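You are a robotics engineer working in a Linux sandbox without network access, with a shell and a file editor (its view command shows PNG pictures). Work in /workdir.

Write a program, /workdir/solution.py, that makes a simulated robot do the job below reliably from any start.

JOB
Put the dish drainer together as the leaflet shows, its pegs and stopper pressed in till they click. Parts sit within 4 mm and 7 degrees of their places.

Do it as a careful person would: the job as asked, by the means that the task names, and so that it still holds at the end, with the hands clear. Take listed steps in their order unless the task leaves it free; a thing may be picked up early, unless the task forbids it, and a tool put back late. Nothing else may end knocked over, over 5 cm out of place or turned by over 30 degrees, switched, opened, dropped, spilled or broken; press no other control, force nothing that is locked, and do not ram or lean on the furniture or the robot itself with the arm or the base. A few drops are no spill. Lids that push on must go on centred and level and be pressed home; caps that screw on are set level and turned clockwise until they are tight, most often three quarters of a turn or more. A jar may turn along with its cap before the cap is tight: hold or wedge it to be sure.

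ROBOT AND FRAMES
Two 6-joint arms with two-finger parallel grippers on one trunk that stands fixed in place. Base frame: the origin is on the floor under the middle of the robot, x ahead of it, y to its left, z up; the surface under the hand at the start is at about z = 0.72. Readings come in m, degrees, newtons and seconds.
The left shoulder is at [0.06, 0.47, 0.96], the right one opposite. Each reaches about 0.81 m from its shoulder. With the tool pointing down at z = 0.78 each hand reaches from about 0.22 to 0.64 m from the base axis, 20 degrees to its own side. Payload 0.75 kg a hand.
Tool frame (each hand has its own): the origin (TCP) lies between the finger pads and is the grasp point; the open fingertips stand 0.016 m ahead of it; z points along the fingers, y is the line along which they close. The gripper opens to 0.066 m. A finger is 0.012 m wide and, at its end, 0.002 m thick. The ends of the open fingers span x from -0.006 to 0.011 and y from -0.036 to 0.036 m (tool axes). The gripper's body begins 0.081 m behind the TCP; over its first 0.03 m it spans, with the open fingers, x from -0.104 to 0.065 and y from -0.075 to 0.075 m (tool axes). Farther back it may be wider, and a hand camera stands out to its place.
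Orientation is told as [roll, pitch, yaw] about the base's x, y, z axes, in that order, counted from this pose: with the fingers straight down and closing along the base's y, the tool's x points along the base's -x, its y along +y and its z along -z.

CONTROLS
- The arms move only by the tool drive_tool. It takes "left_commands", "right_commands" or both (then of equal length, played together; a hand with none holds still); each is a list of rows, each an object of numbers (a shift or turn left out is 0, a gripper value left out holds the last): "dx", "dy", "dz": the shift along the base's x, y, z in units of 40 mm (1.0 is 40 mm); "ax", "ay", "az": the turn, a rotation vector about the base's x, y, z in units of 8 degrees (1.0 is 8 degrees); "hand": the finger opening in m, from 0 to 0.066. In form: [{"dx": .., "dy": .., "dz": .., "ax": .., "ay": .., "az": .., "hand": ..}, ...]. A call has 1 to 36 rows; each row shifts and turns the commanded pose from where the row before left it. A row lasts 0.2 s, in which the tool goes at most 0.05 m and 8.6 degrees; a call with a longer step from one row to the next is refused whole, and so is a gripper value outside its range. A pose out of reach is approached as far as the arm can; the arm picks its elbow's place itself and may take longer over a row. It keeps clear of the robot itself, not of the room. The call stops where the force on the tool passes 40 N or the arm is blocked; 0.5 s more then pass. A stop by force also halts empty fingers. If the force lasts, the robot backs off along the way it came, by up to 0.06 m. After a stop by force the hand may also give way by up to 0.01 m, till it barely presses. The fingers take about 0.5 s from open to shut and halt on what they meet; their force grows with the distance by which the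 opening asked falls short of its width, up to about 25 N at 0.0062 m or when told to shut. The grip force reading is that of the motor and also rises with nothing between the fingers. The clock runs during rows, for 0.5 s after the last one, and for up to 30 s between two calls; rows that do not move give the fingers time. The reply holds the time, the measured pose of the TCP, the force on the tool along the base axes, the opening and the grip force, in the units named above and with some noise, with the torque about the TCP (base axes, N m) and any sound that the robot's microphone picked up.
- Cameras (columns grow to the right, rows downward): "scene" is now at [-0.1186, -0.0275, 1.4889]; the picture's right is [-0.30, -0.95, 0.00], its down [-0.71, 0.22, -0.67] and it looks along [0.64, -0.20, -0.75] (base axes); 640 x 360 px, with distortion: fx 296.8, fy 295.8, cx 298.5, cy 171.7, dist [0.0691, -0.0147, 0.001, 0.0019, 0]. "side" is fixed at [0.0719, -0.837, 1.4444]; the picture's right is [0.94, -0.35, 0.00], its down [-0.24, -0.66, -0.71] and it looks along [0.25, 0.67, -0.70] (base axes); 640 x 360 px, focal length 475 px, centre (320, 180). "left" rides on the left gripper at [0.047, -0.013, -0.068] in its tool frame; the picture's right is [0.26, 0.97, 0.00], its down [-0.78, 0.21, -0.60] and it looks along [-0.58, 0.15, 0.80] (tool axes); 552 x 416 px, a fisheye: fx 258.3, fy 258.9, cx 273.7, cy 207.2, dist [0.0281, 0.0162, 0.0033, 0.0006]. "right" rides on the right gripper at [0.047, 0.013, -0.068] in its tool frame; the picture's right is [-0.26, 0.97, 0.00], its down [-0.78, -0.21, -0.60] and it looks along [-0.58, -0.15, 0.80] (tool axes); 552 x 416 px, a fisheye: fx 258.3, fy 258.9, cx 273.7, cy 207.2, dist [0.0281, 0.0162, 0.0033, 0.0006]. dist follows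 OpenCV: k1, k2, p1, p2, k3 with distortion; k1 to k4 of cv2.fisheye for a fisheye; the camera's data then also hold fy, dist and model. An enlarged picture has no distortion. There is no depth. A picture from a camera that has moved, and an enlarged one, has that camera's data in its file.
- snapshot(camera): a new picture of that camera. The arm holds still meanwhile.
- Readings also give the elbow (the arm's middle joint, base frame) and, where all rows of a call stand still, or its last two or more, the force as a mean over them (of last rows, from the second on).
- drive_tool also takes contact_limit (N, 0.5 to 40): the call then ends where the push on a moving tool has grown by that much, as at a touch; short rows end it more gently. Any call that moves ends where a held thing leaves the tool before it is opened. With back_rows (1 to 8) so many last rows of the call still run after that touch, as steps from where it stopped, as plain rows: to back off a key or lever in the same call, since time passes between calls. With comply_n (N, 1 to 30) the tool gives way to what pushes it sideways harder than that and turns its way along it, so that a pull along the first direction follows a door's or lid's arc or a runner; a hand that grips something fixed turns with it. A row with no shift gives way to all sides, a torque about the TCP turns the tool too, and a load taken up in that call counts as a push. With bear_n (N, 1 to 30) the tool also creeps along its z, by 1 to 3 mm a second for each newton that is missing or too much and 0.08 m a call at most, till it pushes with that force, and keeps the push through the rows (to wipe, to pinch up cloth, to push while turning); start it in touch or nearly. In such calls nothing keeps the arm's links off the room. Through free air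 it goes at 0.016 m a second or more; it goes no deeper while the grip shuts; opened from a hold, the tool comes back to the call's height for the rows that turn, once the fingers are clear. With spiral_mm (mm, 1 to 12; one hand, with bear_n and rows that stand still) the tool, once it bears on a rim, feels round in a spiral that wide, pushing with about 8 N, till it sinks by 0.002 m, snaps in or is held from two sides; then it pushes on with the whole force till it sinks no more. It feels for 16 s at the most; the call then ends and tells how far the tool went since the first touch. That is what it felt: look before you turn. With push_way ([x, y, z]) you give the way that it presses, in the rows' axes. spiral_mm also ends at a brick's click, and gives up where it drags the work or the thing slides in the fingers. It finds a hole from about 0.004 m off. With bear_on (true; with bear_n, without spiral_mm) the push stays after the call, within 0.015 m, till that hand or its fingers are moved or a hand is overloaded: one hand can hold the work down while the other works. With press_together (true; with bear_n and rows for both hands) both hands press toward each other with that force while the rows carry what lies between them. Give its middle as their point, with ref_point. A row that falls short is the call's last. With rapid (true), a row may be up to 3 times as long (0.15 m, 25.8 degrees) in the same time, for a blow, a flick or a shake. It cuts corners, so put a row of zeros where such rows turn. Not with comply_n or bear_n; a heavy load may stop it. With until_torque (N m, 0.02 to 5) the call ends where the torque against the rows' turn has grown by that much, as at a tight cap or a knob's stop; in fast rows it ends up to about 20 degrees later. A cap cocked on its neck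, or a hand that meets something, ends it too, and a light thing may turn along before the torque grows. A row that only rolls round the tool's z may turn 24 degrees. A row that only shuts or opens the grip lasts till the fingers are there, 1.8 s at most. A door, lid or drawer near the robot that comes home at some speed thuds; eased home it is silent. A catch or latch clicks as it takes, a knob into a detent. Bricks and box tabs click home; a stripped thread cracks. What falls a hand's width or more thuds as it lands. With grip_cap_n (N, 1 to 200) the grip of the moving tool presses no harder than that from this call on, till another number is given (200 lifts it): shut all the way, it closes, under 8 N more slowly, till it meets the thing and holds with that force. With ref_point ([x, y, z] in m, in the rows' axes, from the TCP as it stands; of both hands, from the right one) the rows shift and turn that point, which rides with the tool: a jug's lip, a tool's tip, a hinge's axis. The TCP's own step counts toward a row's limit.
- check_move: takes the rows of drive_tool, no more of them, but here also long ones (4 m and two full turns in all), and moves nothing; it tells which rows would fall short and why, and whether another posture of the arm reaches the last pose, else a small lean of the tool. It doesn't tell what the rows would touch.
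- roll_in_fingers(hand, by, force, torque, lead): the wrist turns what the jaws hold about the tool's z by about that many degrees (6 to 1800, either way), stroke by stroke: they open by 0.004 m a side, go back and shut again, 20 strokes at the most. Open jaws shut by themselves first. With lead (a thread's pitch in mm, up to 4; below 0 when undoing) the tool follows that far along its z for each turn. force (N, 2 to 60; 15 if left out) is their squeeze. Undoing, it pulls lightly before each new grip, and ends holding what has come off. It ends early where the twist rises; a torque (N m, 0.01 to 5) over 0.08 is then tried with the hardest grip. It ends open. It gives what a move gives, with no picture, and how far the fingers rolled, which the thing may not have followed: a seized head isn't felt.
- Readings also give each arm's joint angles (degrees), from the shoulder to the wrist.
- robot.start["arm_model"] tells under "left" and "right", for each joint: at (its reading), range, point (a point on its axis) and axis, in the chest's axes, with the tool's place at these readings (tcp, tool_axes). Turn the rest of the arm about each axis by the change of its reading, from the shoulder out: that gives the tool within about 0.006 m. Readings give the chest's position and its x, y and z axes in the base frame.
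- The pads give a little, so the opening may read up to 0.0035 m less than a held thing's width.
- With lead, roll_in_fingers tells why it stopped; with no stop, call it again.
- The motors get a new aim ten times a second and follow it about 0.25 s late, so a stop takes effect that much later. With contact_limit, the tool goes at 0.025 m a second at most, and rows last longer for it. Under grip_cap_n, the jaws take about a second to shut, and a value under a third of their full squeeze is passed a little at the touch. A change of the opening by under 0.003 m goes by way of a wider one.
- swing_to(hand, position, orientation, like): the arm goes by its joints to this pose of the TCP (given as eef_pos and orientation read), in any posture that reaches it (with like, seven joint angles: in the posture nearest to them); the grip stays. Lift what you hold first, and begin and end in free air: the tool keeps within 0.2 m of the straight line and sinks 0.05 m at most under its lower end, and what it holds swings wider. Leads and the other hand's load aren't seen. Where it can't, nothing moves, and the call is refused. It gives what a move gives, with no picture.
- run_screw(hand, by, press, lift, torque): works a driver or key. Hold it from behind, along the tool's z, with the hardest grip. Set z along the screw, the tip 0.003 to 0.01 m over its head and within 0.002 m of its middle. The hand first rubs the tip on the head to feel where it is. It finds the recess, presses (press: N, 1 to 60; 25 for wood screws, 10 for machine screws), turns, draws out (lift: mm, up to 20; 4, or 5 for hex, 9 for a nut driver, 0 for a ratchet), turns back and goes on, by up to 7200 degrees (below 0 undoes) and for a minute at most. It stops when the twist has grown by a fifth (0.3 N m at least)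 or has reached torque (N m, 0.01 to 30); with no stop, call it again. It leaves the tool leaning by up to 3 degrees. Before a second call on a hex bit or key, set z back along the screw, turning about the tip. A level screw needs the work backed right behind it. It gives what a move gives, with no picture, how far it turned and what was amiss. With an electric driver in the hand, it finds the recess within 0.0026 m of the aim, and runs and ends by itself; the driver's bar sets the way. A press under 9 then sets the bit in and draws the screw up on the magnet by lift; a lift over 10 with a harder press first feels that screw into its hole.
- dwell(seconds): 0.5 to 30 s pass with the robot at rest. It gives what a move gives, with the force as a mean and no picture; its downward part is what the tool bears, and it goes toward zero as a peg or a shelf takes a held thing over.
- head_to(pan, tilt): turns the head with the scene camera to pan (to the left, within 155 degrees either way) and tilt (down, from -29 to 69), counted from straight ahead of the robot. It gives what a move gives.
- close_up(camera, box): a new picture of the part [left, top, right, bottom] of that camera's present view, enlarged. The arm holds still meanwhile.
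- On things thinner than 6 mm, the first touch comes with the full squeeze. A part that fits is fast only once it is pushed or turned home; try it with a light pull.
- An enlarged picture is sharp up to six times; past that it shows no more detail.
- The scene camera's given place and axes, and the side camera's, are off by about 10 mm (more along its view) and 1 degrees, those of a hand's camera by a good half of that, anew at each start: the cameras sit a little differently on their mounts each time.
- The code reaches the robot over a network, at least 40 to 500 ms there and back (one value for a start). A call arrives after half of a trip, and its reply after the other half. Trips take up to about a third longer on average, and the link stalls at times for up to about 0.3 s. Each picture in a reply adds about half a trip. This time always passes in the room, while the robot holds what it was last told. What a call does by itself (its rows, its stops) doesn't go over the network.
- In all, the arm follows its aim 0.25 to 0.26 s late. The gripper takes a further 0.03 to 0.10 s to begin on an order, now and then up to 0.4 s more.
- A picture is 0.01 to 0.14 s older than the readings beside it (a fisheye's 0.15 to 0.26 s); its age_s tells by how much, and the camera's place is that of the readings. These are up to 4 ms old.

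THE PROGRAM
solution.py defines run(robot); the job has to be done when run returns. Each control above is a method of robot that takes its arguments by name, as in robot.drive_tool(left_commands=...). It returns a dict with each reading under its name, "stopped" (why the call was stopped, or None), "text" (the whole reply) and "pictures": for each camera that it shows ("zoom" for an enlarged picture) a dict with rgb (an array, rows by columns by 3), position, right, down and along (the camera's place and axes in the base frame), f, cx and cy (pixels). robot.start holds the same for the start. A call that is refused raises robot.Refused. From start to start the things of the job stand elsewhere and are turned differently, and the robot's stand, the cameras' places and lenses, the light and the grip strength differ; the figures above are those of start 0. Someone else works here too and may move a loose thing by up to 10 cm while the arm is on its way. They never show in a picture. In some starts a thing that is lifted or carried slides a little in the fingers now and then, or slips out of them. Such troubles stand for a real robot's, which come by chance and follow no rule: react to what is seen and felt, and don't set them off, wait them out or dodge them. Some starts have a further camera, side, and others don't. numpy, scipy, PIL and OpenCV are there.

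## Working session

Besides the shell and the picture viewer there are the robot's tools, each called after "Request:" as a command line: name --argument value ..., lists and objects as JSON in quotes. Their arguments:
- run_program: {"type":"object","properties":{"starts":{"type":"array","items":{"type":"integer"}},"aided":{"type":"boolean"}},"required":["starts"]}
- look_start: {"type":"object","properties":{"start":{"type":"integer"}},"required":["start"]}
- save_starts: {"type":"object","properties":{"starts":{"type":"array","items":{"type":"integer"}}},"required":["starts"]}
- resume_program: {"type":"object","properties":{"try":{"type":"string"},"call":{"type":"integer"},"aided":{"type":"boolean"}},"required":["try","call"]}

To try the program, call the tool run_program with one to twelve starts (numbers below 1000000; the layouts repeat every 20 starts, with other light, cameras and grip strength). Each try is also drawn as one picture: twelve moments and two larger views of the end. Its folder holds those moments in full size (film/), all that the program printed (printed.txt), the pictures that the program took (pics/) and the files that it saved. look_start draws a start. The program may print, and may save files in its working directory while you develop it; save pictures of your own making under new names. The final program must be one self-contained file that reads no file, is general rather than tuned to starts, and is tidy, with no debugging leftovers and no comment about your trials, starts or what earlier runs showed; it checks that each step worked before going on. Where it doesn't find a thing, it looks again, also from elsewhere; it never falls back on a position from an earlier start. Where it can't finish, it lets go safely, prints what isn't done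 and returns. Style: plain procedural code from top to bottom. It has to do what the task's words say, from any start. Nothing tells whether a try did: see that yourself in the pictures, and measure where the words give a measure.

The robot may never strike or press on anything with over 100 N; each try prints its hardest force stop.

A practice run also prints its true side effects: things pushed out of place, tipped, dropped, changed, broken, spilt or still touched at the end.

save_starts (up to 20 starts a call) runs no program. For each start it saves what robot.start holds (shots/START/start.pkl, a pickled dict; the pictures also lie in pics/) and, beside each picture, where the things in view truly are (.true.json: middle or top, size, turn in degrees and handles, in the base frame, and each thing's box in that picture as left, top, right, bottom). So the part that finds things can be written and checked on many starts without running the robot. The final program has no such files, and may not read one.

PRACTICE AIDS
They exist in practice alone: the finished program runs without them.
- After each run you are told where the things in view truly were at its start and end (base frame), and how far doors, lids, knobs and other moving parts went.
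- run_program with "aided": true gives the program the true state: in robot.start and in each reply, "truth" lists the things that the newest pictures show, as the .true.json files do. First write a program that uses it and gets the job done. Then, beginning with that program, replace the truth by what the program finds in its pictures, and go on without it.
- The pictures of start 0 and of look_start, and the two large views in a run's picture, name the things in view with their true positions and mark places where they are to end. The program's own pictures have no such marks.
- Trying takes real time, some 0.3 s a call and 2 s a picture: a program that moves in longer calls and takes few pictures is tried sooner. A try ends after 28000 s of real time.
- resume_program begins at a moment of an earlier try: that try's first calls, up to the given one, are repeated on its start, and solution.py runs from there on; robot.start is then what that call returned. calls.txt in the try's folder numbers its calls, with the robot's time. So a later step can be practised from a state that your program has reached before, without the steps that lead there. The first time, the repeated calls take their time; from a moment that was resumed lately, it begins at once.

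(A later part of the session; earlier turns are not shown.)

```bash
cd /workdir && cat src/k_run.py src/z_dev.py
```

```text
# ---------------------------------------------------------------- the job

# The left hand's x, y, yaw and tilt for its first views of the tray; the right hand's are their mirror images.
FIRST_VIEWS = [(-.12, .17, 0, 0), (-.1, .12, 40, 20), (-.05, .12, -50, 25)]


def calibrate(hand):
    """Learns where this hand's camera and fingers truly are, from views of the fingers and the tray."""
    s, verdicts = SIDE[hand], []
    doubt_hand(hand)
    for (x, y, yaw, tilt), opening in zip(FIRST_VIEWS, (66, 40, 18)):
        R = about(2, (RNG.uniform(-4, 4) - 50 * s) * DEG) @ about(1, -tilt * DEG) @ about(2, yaw * s * DEG) @ DOWN
        travel(hand, pose([x, y * s, .17], R), opening * MM)
        pic = take_picture(hand)
        for names in [hand + ' finger 1', hand + ' finger -1'], ['tray']:
            verdicts += absorb([pic], names).values()
    park(hand)
    ARMS[hand]['calibrated'] = verdicts.count('seen') >= len(verdicts) - 1 and verdicts[-1] == 'seen'


def survey():
    """Looks over the table from the head, with the arms out of the way, for whatever is missing."""
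    first = not STATE['framed']
    for hand in HANDS:
        if first:
            swing(hand, solve_joints(hand, pose([.33, .6 * SIDE[hand], 1.05], DOWN)))
        else:
            park(hand)
    if first:
        STATE['robot'].head_to(pan=-3 + RNG.uniform(-2, 2), tilt=52)
    pic = survey_picture()
    if not PARTS['tray']['known']:
        find_tray(pic)
    if not FIXTURES:
        find_leaflet(pic)
    find_parts(pic, table_spots(), not first)
    STATE['surveyed'] = not missing(*KIT)


def get_ready():
    if not PARTS['tray']['known']:
        survey()
    for hand in HANDS:
        if not ARMS[hand]['calibrated']:
            calibrate(hand)
        if not ARMS[hand]['calibrated']:
            FIRST_VIEWS.append(FIRST_VIEWS.pop(0))
            raise Trouble(f"the {hand} hand's camera does not make out its fingers and the tray")


def bring_camera(points):
    """Brings a hand's camera, best the nearer one, to where it sees these points; gives the hand, if one gets there."""
    hands = sorted(HANDS, key=lambda h: np.linalg.norm(apply(VALUES['robot'], shoulder(h)) - points.mean(0)))
    return next((hand for hand in hands if watch(hand, points, tool_pose(OTHER[hand]))), None)


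def look_closer(spot):
    """Searches round a spot with a hand's camera."""
    hand = bring_camera(box(spot + EZ * .02, (.04, .04, .03)))
    if hand:
        find_parts(take_picture(hand, box(spot + EZ * .04, (.16, .16, .1))), [spot], True)


def look_in_seat(name, seat):
    """A part that has gone missing close to its seat may have dropped into it."""
    last_seen, T = VALUES[name], seat_pose(seat)
    believe(name, T, part_spread(seat[0], T, (1.5, 1.5, 3), 3))
    PARTS[name]['known'] = True
    pic = take_picture('scene', corners(name, 25 * MM))
    cameras, bodies = world()
    others = [body for other, body in bodies.items() if other != name]
    if colour_share(pic, cameras['scene'], seat[0], T, others) < .45 or absorb([pic], [name])[name] != 'seen':
        forget(name)
        VALUES[name] = last_seen


def take_stock(seat):
    """Makes sure of where the loose parts are. The hands go looking for any that the head does not see.

    After each search in vain for the part that is needed, the next one goes farther and takes likenesses less strictly.
    A slim part that has fallen is also looked at from a second side."""
    for name in loose_parts('stopper', 'rail', 'cup'):
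        if not see(name, ['scene']):
            forget(name)
    if STATE['surveyed'] and loose_parts(seat[0]):
        return
    for hand in HANDS:
        park(hand)
    for name in missing(seat[0]):
        if name in VALUES and np.linalg.norm((VALUES[name] - seat_pose(seat))[:2, 3]) < 25 * MM:
            look_in_seat(name, seat)
    if missing(*KIT):
        survey()
    last_seen = [place(name)[:3, 3] for name in missing(*KIT) if name in VALUES] or [np.zeros(3)]
    spots = sorted(table_spots(), key=lambda spot: np.linalg.norm(spot - last_seen, axis=1).min())
    for k, spot in enumerate(spots[:4 + 7 * STATE['searches']]):
        if missing(*KIT) and (k < 4 or not loose_parts(seat[0])):
            look_closer(spot)
    STATE['surveyed'] = True
    if not loose_parts(seat[0]):
        STATE['searches'] += 1
        raise Trouble(f'no {seat[0]} is to be seen')
    for name in loose_parts(seat[0]):
        hand = seat[0] in HOLDERS and place(name)[2, 2] < .95 and bring_camera(corners(name))
        if hand:
            see_loose(name, [hand, 'scene'])


def advance(seat):
    """Takes the next step towards filling a seat."""
    hand = next((hand for hand in HANDS if ARMS[hand]['holds']), None)
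    if hand and seat[0] in ROUND and STATE['snapped']:
        return leave_in_seat(hand, ARMS[hand]['holds'], seat, [hand, 'scene'])
    if not PARTS['tray']['known']:
        return survey()
    if hand is None:
        take_stock(seat)
        for name in loose_parts(seat[0]):
            if seat[0] not in ROUND and sits_well(name, seat):
                return note_seated(name, seat, place(name))
        return pick_up(*choose_pickup(seat))
    if ARMS[hand]['unsure'] or kind_of(ARMS[hand]['holds']) != seat[0]:
        return set_aside(hand)
    name, grip = ARMS[hand]['holds'], held_grip(hand)
    goal = seat_station(hand, [grip], name, seat)
    cost, k = best_pose(goal, 0)
    relay = choose_relay(hand, [(0, grip)], name, seat) if cost > RELAY_COST + 3 else dict(cost=np.inf)
    if relay['cost'] < cost:
        return hand_over(hand, relay) if relay['in_air'] else put_down(hand, relay['pose'])
    if cost == np.inf:
        return set_aside(hand)
    insert(hand, name, seat, goal['poses'][k])


def fill(seat):
    for _ in range(12):
        if not part_in(seat):
            advance(seat)
    if not part_in(seat):
        raise Trouble(f'no {seat[0]} gets to its seat')


def recover():
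    """After a trouble: notes what the hands still hold, and takes them out of tight places."""
    for hand in HANDS:
        arm = ARMS[hand]
        if arm['holds'] and not is_holding(hand):
            believe(arm['holds'], place(arm['holds']), pose_spread(0, 0))
            forget(arm['holds'])
            arm['holds'] = None
    for hand in sorted(HANDS, key=lambda h: bool(ARMS[h]['holds'])) if STATE['framed'] else []:
        arm, name = ARMS[hand], ARMS[hand]['holds']
        tight = gap_between(moving_bodies(hand, arm['q'], arm['opening']), obstacles(hand, name)) < 10 * MM
        with suppress(Trouble):
            if not name and arm['grip'] and (tight or not STATE['surveyed']):
                set_fingers(hand, max(arm['opening'], arm['grip']['opening']))
                glide(hand, backed(tool_pose(hand), BACK * .7), 5 * MM)
            elif name and tight and not (kind_of(name) in ROUND and STATE['snapped']):
                glide(hand, raised(tool_pose(hand), lift_height(name)), 3 * MM)
    for hand in HANDS:
        if not ARMS[hand]['holds'] and STATE['framed']:
            park(hand)
    for hand in HANDS:
        if ARMS[hand]['holds'] and ARMS[hand]['unsure']:
            ARMS[hand]['unsure'] = not see(ARMS[hand]['holds'], [hand, 'scene'])


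def check_seat(name, seat):
    """Looks at a seated part from the head and, if that leaves doubt, from a hand; frees the seat if it sits badly."""
    as_left = VALUES[name]
    leaning_in_seat = part_spread(seat[0], as_left, .6, (2, 1, .5), EZ * 10 * MM)
    believe(name, as_left, leaning_in_seat)
    if see(name, ['scene'], landmarks(seat)) and sits_well(name, seat):
        return
    believe(name, as_left, leaning_in_seat)
    if not see(name, [bring_camera(corners(name)) or 'scene'], landmarks(seat)):
        forget(name)
    elif not sits_well(name, seat):
        believe(name, place(name), part_spread(seat[0], place(name), 2, 3))
        PARTS[name]['seat'] = None


def check_assembly():
    """With the hands clear, looks once more at the parts that no click holds."""
    for seat in SEATS[::-1]:
        for hand in HANDS:
            park(hand)
        if part_in(seat) and seat[0] in ('hoop', 'cup', 'divider'):
            check_seat(part_in(seat), seat)


def clear_hand(hand):
    if ARMS[hand]['holds']:
        set_aside(hand)
    park(hand)


def attempt(step, *arguments):
    """Does a step, and tells whether it went without trouble."""
    try:
        step(*arguments)
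        return True
    except (Trouble, STATE['robot'].Refused) as trouble:
        print('Trouble:', trouble)
        return False


def persist(times, step, *arguments):
    """Tries a step up to so many times, tidying up after each trouble; tells whether it worked."""
    for _ in range(times):
        if attempt(step, *arguments):
            return True
        if not attempt(recover):
            attempt(recover)
    return False


def assemble():
    """Fills the seats in the leaflet's order, and tells whether all the parts sit well in the end."""
    for _ in range(3):
        if not all(persist(8, fill, seat) for seat in SEATS) or not persist(3, check_assembly):
            return False
        if all(part_in(seat) for seat in SEATS):
            return True
    return False


def run(robot):
    STATE.update(robot=robot, framed=False, surveyed=False, searches=0, snapped=False)
    PARTS.update({name: dict(kind=name.split()[0], known=False, seat=None)
                  for name in ['tray'] + [f'{kind} {i + 1}' for kind, count in KIT.items() for i in range(count)]})
    start_beliefs(robot.start)
    if persist(7, get_ready) and assemble():
        print('The dish drainer is put together.')
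        return
    for hand in HANDS if STATE['framed'] else []:
        persist(2, clear_hand, hand)
    print('Not done:', ', '.join(f'{kind} {i + 1}' for kind, i in SEATS if not part_in((kind, i))) or 'the last check')


# ---- development hooks
import pickle, time, os, sys, zlib
np.set_printoptions(precision=2, suppress=True, linewidth=220)
DEV = dict(n=0, pics=0, calls=0, log=[], t0=time.process_time(), clock=0)
class Spy:
    def __init__(s, r): s.r = r; s.start = r.start; s.Refused = r.Refused
    def __getattr__(s, n):
        def f(**kw):
            if DEV['clock'] > DEV.get('cap', 2300): raise RuntimeError('time cap')
            r = getattr(s.r, n)(**kw); DEV['calls'] += 1
            if 'clock' in r: DEV['clock'] = r['clock']
            if 'truth' in r: DEV['truth'] = list({(t['name'], tuple(np.round(t['centre'], 2))): t for t in (DEV.get('truth', []) if n == 'close_up' else []) + r['truth']}.values())
            if any('out of reach' in k for k in r): say('REACH', [v for k, v in r.items() if 'out of reach' in k])
            if r.get('heard') or r.get('stopped'): say(n, 'HEARD', r.get('heard'), 'STOPPED', r.get('stopped'))
            for p in r.get('pictures', {}).values(): DEV['pics'] += 1; p['no'] = DEV['pics']
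            DEV['log'].append((n, kw, {k: v for k, v in r.items() if k != 'pictures'}))
            return r
        return f
def say(*a): print(f"[{DEV['calls']} {DEV['clock']:.0f}s]", *a, flush=True)
def devstate():
    return dict(V=dict(VALUES), S=dict(SLOTS), P=PARTS, F=[(([k for k in HOLDERS if HOLDERS[k] is s] or ['leaflet'])[0], T) for s, T in FIXTURES], A=ARMS,
                ST={k: v for k, v in STATE.items() if k not in ('robot', 'survey', 'first survey')})
def devload(d):
    for a, b in ((VALUES, d['V']), (SLOTS, d['S']), (PARTS, d['P']), (ARMS, d['A'])): a.clear(); a.update(b)
    STATE.update({'searches': 0, **d['ST']}); FIXTURES[:] = [(HOLDERS.get(k, LEAFLET), T) for k, T in d['F']]
def meta(p): return {k: v for k, v in p.items() if k not in ('rgb', 'smooth', 'change') and not isinstance(k, tuple)}
def keep_look(n, pics, names):
    if DEV.get('save', True):
        os.makedirs('looks', exist_ok=True)
        jp = [cv2.imencode('.jpg', np.ascontiguousarray(p['rgb'][:, :, ::-1]), [1, 96, cv2.IMWRITE_JPEG_SAMPLING_FACTOR, cv2.IMWRITE_JPEG_SAMPLING_FACTOR_444])[1] for p in pics]
        open(f"looks/{n}.pkl", 'wb').write(zlib.compress(pickle.dumps(dict(devstate(), pics=[meta(p) for p in pics], jp=jp, names=names, truth=DEV.get('truth'))), 1))
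_survey_picture = survey_picture
def survey_picture():
    p = _survey_picture(); DEV['s'] = DEV.get('s', 0) + 1; keep_look(f"s{DEV['s']}", [p], []); say('survey', DEV['s']); return p
_absorb, _match, _follow = absorb, match, follow
def match(pics, names):
    r = _match(pics, names); DEV['res'].append((names, r)); return r
def absorb(pics, names, *a, **k):
    DEV['n'] += 1; DEV['res'] = []; t0 = time.process_time()
    if pics[0]['rgb'].shape[1] < 900: keep_look(DEV['n'], pics, names)
    before = {h: tool_pose(h) for h in HANDS}
    out = _absorb(pics, names, *a, **k)
    n, r = DEV['res'][0]
    s = ' '.join(f"{pics[t['view']]['camera'][0]}:{n[t['thing']].replace(' ','')}={t['good'].sum()}/{len(t['good'])}" for t in r['terms'])
    d = ' '.join(f"{h[0]}{np.linalg.norm(x[:3]) / MM:.1f}mm/{np.linalg.norm(x[3:]) / DEG:.2f}" for h in HANDS for x in [difference(tool_pose(h), before[h])] if any(p['camera'] == h for p in pics))
    say(f"L{DEV['n']}", s, f"odd {r['odd']:.1f}", d, ' '.join(f'{k}:{v.upper()}' for k, v in out.items() if v != 'seen'), f'{time.process_time() - t0:.1f}s')
    DEV['log'].append(('look', DEV['n'], {h: (ARMS[h]['q'], joint_errors(h, ARMS[h]['q'], VALUES), tool_pose(h)) for h in HANDS}))
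    DEV['res'] = []
    return out
def follow(hand, path, *a, **k):
    q0 = ARMS[hand]['q']; out = _follow(hand, path, *a, **k)
    DEV['log'].append(('follow', hand, (q0, np.array(path), ARMS[hand]['q'], np.zeros((2, 6)))))
    return out
def wrap(fn, before=None, after=None):
    f = globals()[fn]
    def g(*a, **k):
        if before: say(*before(*a, **k))
        out = f(*a, **k)
        if after and after(out, *a, **k): say(*after(out, *a, **k))
        return out
    globals()[fn] = g
def fitline():
    h = next((h for h in HANDS if ARMS[h]['holds']), None); seat = DEV.get('seat')
    if not h or not seat: return ''
    n = ARMS[h]['holds']; m = misfit(n, seat) / MM
    return f"{m.round(1).ravel()} tilt {(place(n)[:2, 2] / DEG).round(1)}" if abs(m[:, :2]).max() < 30 else ''
def last_force(h): return next(r for n, _, r in DEV['log'][::-1] if n == 'drive_tool')[h + '_contact_force']
def _adv(seat): DEV['seat'] = seat; return '=====', seat
wrap('advance', _adv)
wrap('choose_pickup', None, lambda o, seat: ('PICK', o[0], o[1], o[2]['point'] / MM, 'z', (place(o[1]) @ o[3] @ o[2]['taking'])[:3, 2], 'at', place(o[1])[:3, 3] / MM, 'axis', place(o[1])[:3, 2]))
wrap('set_fingers', None, lambda o, h, w: ('fingers', h, round(w / MM), '->', round(ARMS[h]['opening'] / MM, 1)))
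wrap('peck', None, lambda o, h, st, goal, *a, **k: ('PECK' if ARMS[h]['holds'] and (st - goal)[2, 3] > 12 * MM else 'peck', fitline() or (inv(goal) @ tool_pose(h))[:3, 3] / MM))
_swing = swing
def swing(h, q):
    before = chain(h, ARMS[h]['q'])[0]; _swing(h, q); d = difference(chain(h, ARMS[h]['q'])[0], before) / np.repeat([MM, DEG], 3)
    if abs(d).max() > 2: say('SWING moved', h, d)
wrap('steady_slant', None, lambda o, *a: ('slant', o))
wrap('push', None, lambda o, h, goal, f: ('push', f, fitline(), last_force(h)))
wrap('see_held', None, lambda o, *a, **k: ('held', fitline()))
wrap('hand_over', lambda h, r: ('HANDOVER', h, round(r['cost'], 1), r['grip']['point'] / MM))
wrap('put_down', lambda h, T: ('PUTDOWN', h, T[:3, 3] / MM, T[:3, 2]))
wrap('insert', lambda h, n, seat, G: ('INSERT', h, n, 'z', (G @ inv(VALUES[n]))[:3, 2], 'q', (joints_for(h, G @ inv(VALUES[n])) / DEG).round(0)))
wrap('survey', None, lambda o: ('surveyed; missing', [n for n, p in PARTS.items() if not p['known']]))
wrap('look_closer', lambda s: ('LOOKCLOSER', s))
wrap('set_aside', lambda h: ('SETASIDE', h))
wrap('draw_tray_nearer', lambda h, *a: ('DRAW', h, VALUES['tray'][:2, 3] / MM))
wrap('leave_in_seat', None, lambda o, h, n, seat, c: ('SEATED', n, (misfit(n, seat) / MM).round(1).ravel(), 'tilt', (place(n)[:2, 2] / DEG).round(1), 'tray', (VALUES['tray'][:2, 3] / MM).round(1), round(rotvec(VALUES['tray'][:3, :3])[2] / DEG, 1)))
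wrap('find_path', None, lambda o, *a: ('path', len(o)) if len(o) > 4 else ())
wrap('recover', lambda: ('RECOVER',))
wrap('try_turns', lambda *a: ('TRYTURNS',))
wrap('bring_camera', None, lambda o, p: ('BRING', o))
wrap('check_assembly', lambda: ('CHECK',))
_say = say; LINES = []
def say(*a):
    LINES.append(f"[{DEV['calls']} {DEV['clock']:.0f}s] " + ' '.join(str(x) for x in a)); DEV['out'].write(LINES[-1] + '\n'); DEV['out'].flush()
DEV['out'] = sys.stdout
_print = print
def print(*a, **k):
    if DEV['out'] is not sys.stdout: say('PRINT', *a)
    _print(*([f"[{DEV['calls']} {DEV['clock']:.0f}s]"] if DEV['out'] is not sys.stdout else []), *a, **k)
_run = run
def run(robot):
    DEV['out'] = open('out.txt', 'w')
    try: _run(Spy(robot))
    except Exception:
        import traceback; print(traceback.format_exc()[-900:])
    finally:
        open('log.pkl', 'wb').write(zlib.compress(pickle.dumps([(n, a, {k: v for k, v in b.items() if k != 'text'} if isinstance(b, dict) else b) for n, a, b in DEV['log']]))); print('cpu', round(time.process_time() - DEV['t0']))
```

```bash
cd /workdir && cat src/j_act.py
```

```text
# ---------------------------------------------------------------- handling the parts

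DOUBTS = (2.5, 5), (6, 10), (12, 18)
COMFORTABLE_REACH, PULL = .56, 43 * MM
# How much of each joint's miss is made up for when a short move is repeated.
LASTING_SHARES = np.array([.15, .6, .15, .4, .25, .3])


def holes_off(pic, name):
    """A rail looks much the same a hole or two farther along; tells by how many holes its belief is off."""
    cameras, bodies = world()
    body, T = bodies.pop(name)

    def merit(k):
        U = T @ pose(EY * k * PITCH)
        result = fit([pic], lambda x: ([cameras[pic['camera']]], [(body, nudged(U, x)), *bodies.values()]),
                     part_spread('rail', U, 1, .7), [0], False)
        return 2 * result['good'][0] - result['seen'][0] + 15 * (k == 0)

    return max(range(-3, 4), key=merit)


def settle(name):
    """Corrects the beliefs by the knowledge that a loose part neither sinks into the ground nor floats."""
    body, T, height = SHAPES[kind_of(name)], place(name), SLOTS[name].start + 2
    gap = ground_gap(apply(T, body['cloud']))
    gap = gap if gap < 0 else max(0, gap_between([(body, T)], obstacles(*HANDS, name)))
    if MM < abs(gap) < 12 * MM and len(with_holder(kind_of(name), T)) == 1:
        row = STATE['cov'][height].copy()
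        gain = row / (row[height] + (1.5 * MM) ** 2)
        VALUES.update(corrected(-gain * gap))
        STATE['cov'] -= np.outer(gain, row)


def try_turns(pics, names):
    """The last of these parts, which a hand holds, may have turned far between the pads; takes the turn that fits best."""
    name = names[-1]
    held = VALUES[name]
    pads = apply(held, ARMS[holder_of(name)]['grip']['point'])
    fits = []
    for turn in np.arange(-42, 43, 14) * DEG:
        VALUES[name] = pose(pads) @ turned(EY * turn) @ pose(-pads) @ held
        result = match(pics, names)
        fits.append((result['share'][-1] - .1 * abs(turn), corrected(result['x'])[name]))
    share, best = max(fits, key=lambda row: row[0])
    VALUES[name] = best if share > .6 else held


def see(name, cameras, helpers=(), points=None):
    """Looks at a part and at others that help to judge its place, with ever more doubt about any that is amiss.

    Tells whether the part is where it should be, or at least hidden."""
    pics = [take_picture(camera, corners(name, 25 * MM) if points is None else points) for camera in cameras]
    names = [*helpers, name]
    doubts = {n: list(DOUBTS if n in (name, 'tray') else DOUBTS[:1]) for n in names}
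    while True:
        amiss = next((n for n, verdict in absorb(pics, names).items() if verdict == 'amiss'), None)
        if amiss is None:
            break
        if holder_of(amiss) and len(doubts[amiss]) == 2:
            try_turns(pics, names)
        if doubts[amiss]:
            doubt_part(amiss, *doubts[amiss].pop(0))
            if PARTS[amiss]['seat']:
                doubt_part('tray', *DOUBTS[0])
        elif amiss == name:
            return False
        elif names == [amiss, name] and holder_of(name):
            forget('tray')
            raise Trouble('the tray is not where it was')
        else:
            names.remove(amiss)
    if name in loose_parts(*KIT):
        settle(name)
        if ground_gap(apply(place(name), SHAPES[kind_of(name)]['cloud'])) < -7 * MM:
            return False
    k = kind_of(name) == 'rail' and 'scene' in cameras and holes_off(pics[cameras.index('scene')], name)
    if k:
        VALUES[name] = VALUES[name] @ pose(EY * k * PITCH)
        doubt_part(name, *DOUBTS[0])
    return not k or absorb(pics, names)[name] != 'amiss'


def see_loose(name, cameras, helpers=()):
    if not see(name, cameras, helpers):
        if not holder_of(name):
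            refute(name)
        raise Trouble(f'the {name} is not where it was')


def is_holding(hand):
    arm = ARMS[hand]
    return arm['opening'] > .8 * MM and -5 * MM < arm['opening'] - arm['grip']['width'] < 3.5 * MM


def see_held(hand, cameras, helpers=(), points=None, slip=(.2, .5)):
    name = ARMS[hand]['holds']
    doubt_part(name, *slip)
    if not is_holding(hand) or not see(name, cameras, helpers, points):
        ARMS[hand]['unsure'] = True
        raise Trouble(f'the {name} has slipped in the {hand} hand')


def set_fingers(hand, opening):
    rows = [dict(hand=min(float(opening), WIDE)), dict(dz=0), dict(dz=0)]
    take_readings(STATE['robot'].drive_tool(**{hand + '_commands': rows}))


def peck(hand, start, goal, back, step, trim=np.zeros(6)):
    """Draws back along a direction, and goes from start to goal so that every joint takes up its play on the way.

    The trim is added to the joints' aims on that last stretch. Gives by how much each joint has missed the goal."""
    path = straight_line(hand, start, goal, step)
    change = path[-1] - joints_for(hand, start)
    slack = np.where(change > 0, 1, -1) * np.maximum(.35 * DEG - abs(change), 0)
    first = joints_for(hand, start) - slack
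    clear = joints_for(hand, shifted(tool_pose(hand), back * max(0, (start - tool_pose(hand))[:3, 3] @ back)))
    path = path - np.outer(np.clip(1 - np.arange(1, len(path) + 1) / (.5 * len(path)), 0, 1), slack)
    way_back = [(ARMS[hand]['q'] + clear) / 2, clear, first, first]
    follow(hand, np.vstack([way_back, path]), trims=np.outer([0] * len(way_back) + [1] * len(path), trim))
    return ARMS[hand]['q'] - path[-1]


def pick_up(hand, name, grip, spin):
    """Takes a part from where it stands, or from the other hand."""
    arm, giver = ARMS[hand], holder_of(name)

    def target():
        return place(name) @ spin @ grip['taking']

    if not giver:
        make_way(hand, [target(), backed(target(), BACK)])
    arm['failed'].append(joints_for(hand, target()))
    arm['grip'] = grip
    travel(hand, backed(target(), BACK), grip['opening'])
    see_loose(name, [hand, giver or 'scene'], [] if giver else neighbours(name))
    if np.linalg.norm(difference(backed(target(), BACK), tool_pose(hand)) * [1, 1, 1, .1, .1, .1]) > 30 * MM:
        raise Trouble(f'the {name} has been moved')
    if hand_gap(hand, backed(target(), grip['bear']), grip['opening'], obstacles(hand, name)) < -2 * MM:
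        raise Trouble(f'there is no room to take the {name} this way')
    glide(hand, backed(target(), 22 * MM))
    see_loose(name, [hand])
    bias = target()[:3, 2] * grip['bear']
    for tolerance in (2, 2.4, 2.8, 4):
        aim = shifted(target(), bias)
        peck(hand, backed(aim, 20 * MM), aim, -aim[:3, 2], 4 * MM)
        bias += .6 * np.clip((target() - tool_pose(hand))[:3, 3], -4 * MM, 4 * MM)
        see_loose(name, [hand])
        miss = difference(inv(target()) @ tool_pose(hand), np.eye(4))
        if abs(miss[:3]).max() < tolerance * MM and np.linalg.norm(miss[3:]) < 1.3 * tolerance * DEG:
            break
    else:
        raise Trouble(f'the {hand} hand does not get to the {name}')
    in_hand, rise = inv(tool_pose(hand)) @ place(name) @ spin, lift_height(name)
    set_fingers(hand, 0)
    if not is_holding(hand):
        doubt_part(name, *DOUBTS[1])
        if not giver and place(name)[2, 2] < .95:
            forget(name)
        raise Trouble(f'the {hand} hand has missed the {name}')
    if giver:
        set_fingers(giver, ARMS[giver]['grip']['opening'])
        ARMS[giver]['holds'] = None
    arm.update(holds=name, unsure=False)
    pads, square = apply(in_hand, grip['point']), turn_between(in_hand[:3, :3] @ grip['across'], EY)
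    believe(name, pose(pads * [1, 0, 1], square) @ pose(-pads) @ in_hand, np.zeros((6, 6)))
    doubt_part(name, 1, 2.5)
    if giver:
        glide(giver, backed(tool_pose(giver), BACK), 6 * MM)
    else:
        glide(hand, raised(tool_pose(hand), rise), 4 * MM)
    see_held(hand, [hand])
    arm['failed'].pop()
    STATE['snapped'] = False


def let_go(hand):
    arm = ARMS[hand]
    name, T = arm['holds'], place(arm['holds'])
    set_fingers(hand, arm['grip']['opening'])
    arm['holds'] = None
    believe(name, T, part_spread(kind_of(name), T, 1.2, 2))


def put_down(hand, T):
    """Sets the held part down at a free place."""
    name = ARMS[hand]['holds']
    make_way(hand, [T @ inv(VALUES[name]), raised(T, .08) @ inv(VALUES[name])])
    travel(hand, raised(T, 25 * MM) @ inv(VALUES[name]))
    doubt_part(name, .7, 1.5)
    see(name, [hand, 'scene'])
    glide(hand, raised(T, -2 * MM) @ inv(VALUES[name]), 2.5 * MM)
    let_go(hand)
    glide(hand, backed(tool_pose(hand), BACK), 6 * MM)
    doubt_part(name, *DOUBTS[0])
    see_loose(name, [hand, 'scene'])


def held_grip(hand):
    return dict(ARMS[hand]['grip'], holding=inv(VALUES[ARMS[hand]['holds']]), cost=0)


def set_aside(hand):
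    """Puts the held part down wherever that is easy."""
    name = ARMS[hand]['holds']
    spare = spare_station(hand, [held_grip(hand)], name)
    cost, k = best_pose(spare, 0)
    if cost == np.inf:
        raise Trouble(f'there is no room to put the {name} down')
    put_down(hand, spare['poses'][k])


def hand_over(giver, relay):
    name, taker = ARMS[giver]['holds'], OTHER[giver]
    tool = relay['pose'] @ inv(VALUES[name])
    make_way(giver, [tool])
    travel(giver, tool)
    see_held(giver, [giver, 'scene'], slip=(.7, 1.5))
    pick_up(taker, name, relay['grip'], relay['spin'])


def misfit(name, seat):
    """How far each foot of a part is from where it would be in the seat."""
    kind, T = seat[0], place(name)
    return apply(T, FEET[kind]) - apply(nearest_alike(kind, seat_pose(seat), T), FEET[kind])


def sits_well(name, seat):
    return (np.linalg.norm(misfit(name, seat), axis=1).max() < 3.2 * MM
            and angle(place(name)[:3, 2], seat_pose(seat)[:3, 2]) < 5.5 * DEG)


def tool_over(name, seat, height):
    """The pose of the tool that has the held part this high over its place in the seat."""
    return raised(nearest_alike(seat[0], seat_pose(seat), place(name)), height) @ inv(VALUES[name])


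def push(hand, goal, force):
    """Goes to a pose nearby, and bears straight down with about this force if it is held up."""
    start, q = ARMS[hand]['q'], joints_for(hand, goal)
    step = q - start - jacobian(hand, q)[2] * force / STIFFNESS
    way = np.sign(step) * (abs(step) > .1 * DEG)
    rows = 4 + int(np.linalg.norm(difference(goal, tool_pose(hand))[:3]) / (2.5 * MM))
    send(hand, [start + step * min(1, k / rows) + lead(hand, q, way) for k in range(1, rows + 3)])


def press_home(hand, name, seat):
    """Takes a part that has found its way in down to the bottom, pressing harder only where it sticks."""
    clicks, force, step = seat[0] in ROUND, 1.0, 4 * MM
    height = misfit(name, seat)[:, 2].mean()
    while not STATE['snapped'] and force < (4 if height > DEPTHS[seat[0]] - 3.5 * MM else 16 if clicks else 7):
        push(hand, tool_over(name, seat, max(height - step, -1.5 * MM)), force)
        sunk = height - misfit(name, seat)[:, 2].mean()
        height -= sunk
        if height < 1.5 * MM and force > 2 and not clicks:
            break
        if sunk < 1.5 * MM or height < 1.5 * MM:
            force += 2
        step = np.clip(2 * sunk, 2.5 * MM, 5 * MM if clicks else 16 * MM)
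    relax(hand)
    doubt_part('tray', .3, .5)


def draw_tray_nearer(hand, name, seat):
    """Slides a tray that stands too far off along the board, by the rail that has just gone in."""
    start = tool_pose(hand)
    push(hand, shifted(tool_over(name, seat, 0), -EX * (PULL + VALUES['tray'][0, 3])), 5)
    relax(hand)
    VALUES['tray'] = shifted(VALUES['tray'], (tool_pose(hand) - start)[:3, 3] * [1, 1, 0])
    doubt_part('tray', 4, 6)


def landmarks(seat):
    """What a seat is judged by: the parts that bear it, or else the tray and the far rail."""
    return bearers(seat) if seat[0] == 'hoop' else ['tray', *(bearers(seat) or filter(None, [part_in(('rail', 1))]))]


def steady_slant(hand, point):
    """The way up from a held point along which the arm gives most; coming down along it, the point lands best."""
    q, to_world = ARMS[hand]['q'], VALUES['robot']
    _, _, points, axes = chain(hand, q)
    motions = np.cross(axes, apply(inv(to_world), point) - points) @ to_world[:3, :3].T
    give = motions[:, 2] / STIFFNESS @ motions
    return np.r_[np.clip(.55 * give[:2] / give[2], -.45, .45), 1]


def insert(hand, name, seat, goal):
    """Brings the held part to its seat, pecks till it finds its way in under the cameras' eyes, and presses it home."""
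    kind, arm, depth = seat[0], ARMS[hand], DEPTHS[seat[0]]
    hover = raised(goal, depth + HOVER) @ inv(VALUES[name])

    def round_feet(size):
        return np.vstack([box(p, size) for p in apply(raised(seat_pose(seat), depth + 4 * MM), FEET[kind])])

    def have_a_look(*slip):
        see_held(hand, cameras, landmarks(seat), np.vstack([corners(name, 8 * MM), round_feet((.06, .06, .03))]), slip)
        if hand_gap(hand, tool_over(name, seat, 0), arm['grip']['width'], obstacles(*HANDS, name)) < -2.5 * MM:
            raise Trouble(f'there is no room to seat the {name} as it is held')

    def come_down(height, offset):
        touch = shifted(tool_over(name, seat, depth), offset)
        return peck(hand, shifted(touch, slant * 12 * MM), shifted(touch, slant * height), EZ, 2 * MM, trim)

    def goes_in():
        for _ in range(2):
            off = misfit(name, seat)
            if not STATE['snapped'] and (off[:, 2].mean() > depth - MM or abs(off[:, :2]).max() > 2.8 * MM):
                return False
            press_home(hand, name, seat)
            if STATE['snapped']:
                return True
            have_a_look(1, 2)
            if kind not in ROUND and misfit(name, seat)[:, 2].max() < 2 * MM:
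                return True
        return misfit(name, seat)[:, 2].max() < .45 * depth

    cameras = [hand, 'scene'] + [OTHER[hand]] * watch(OTHER[hand], round_feet((.02, .02, .004)), hover)
    arm['failed'].append(joints_for(hand, hover))
    travel(hand, hover)
    have_a_look(.7, 1.5)
    slant, trim, probe, landings = steady_slant(hand, place(name)[:3, 3]), np.zeros(6), np.zeros(3), []
    for attempt in range(10):
        if kind == 'hoop' or attempt % 2 == 0:
            trim = np.clip(trim - LASTING_SHARES * come_down(4 * MM, np.zeros(3)), -DEG, DEG)
            have_a_look(*((.4, 2) if attempt else (.2, .5)))
        come_down(-5 * MM, probe)
        landings.append(misfit(name, seat).mean(0) - probe)
        if goes_in():
            break
        probe = np.clip(RNG.normal(-.7 * np.mean(landings[-4:], 0), .4 * MM), -2 * MM, 2 * MM) * [1, 1, 0]
    else:
        raise Trouble(f'the {name} does not find its way in')
    for _ in range(3 if seat == ('rail', 0) and -VALUES['robot'][0, 3] > COMFORTABLE_REACH else 0):
        if VALUES['tray'][0, 3] > 6 * MM - PULL:
            draw_tray_nearer(hand, name, seat)
            have_a_look(1, 1.5)
            press_home(hand, name, seat)
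    leave_in_seat(hand, name, seat, cameras)
    arm['failed'].pop()


def note_seated(name, seat, T):
    PARTS[name]['seat'], STATE['searches'] = seat, 0
    believe(name, inv(VALUES['tray']) @ T, part_spread(seat[0], T, .4, .6))


def leave_in_seat(hand, name, seat, cameras):
    """Lets go of a part, and notes it as seated if it has clicked or is seen to sit well."""
    let_go(hand)
    if seat[0] in ROUND and STATE['snapped']:
        note_seated(name, seat, seat_pose(seat))
    elif seat[0] not in ROUND:
        height = misfit(name, seat)[:, 2].mean()
        VALUES[name] = raised(VALUES[name], -min(height, height / 2))
        doubt(name, pose_spread(EZ * height / 2 / MM, 0))
    glide(hand, backed(tool_pose(hand), BACK), 6 * MM)
    if not PARTS[name]['seat']:
        see_loose(name, cameras, landmarks(seat))
        if not sits_well(name, seat) or seat[0] in ROUND and misfit(name, seat)[0, 2] > .8 * MM:
            raise Trouble(f'the {name} does not sit well')
        note_seated(name, seat, place(name))
```

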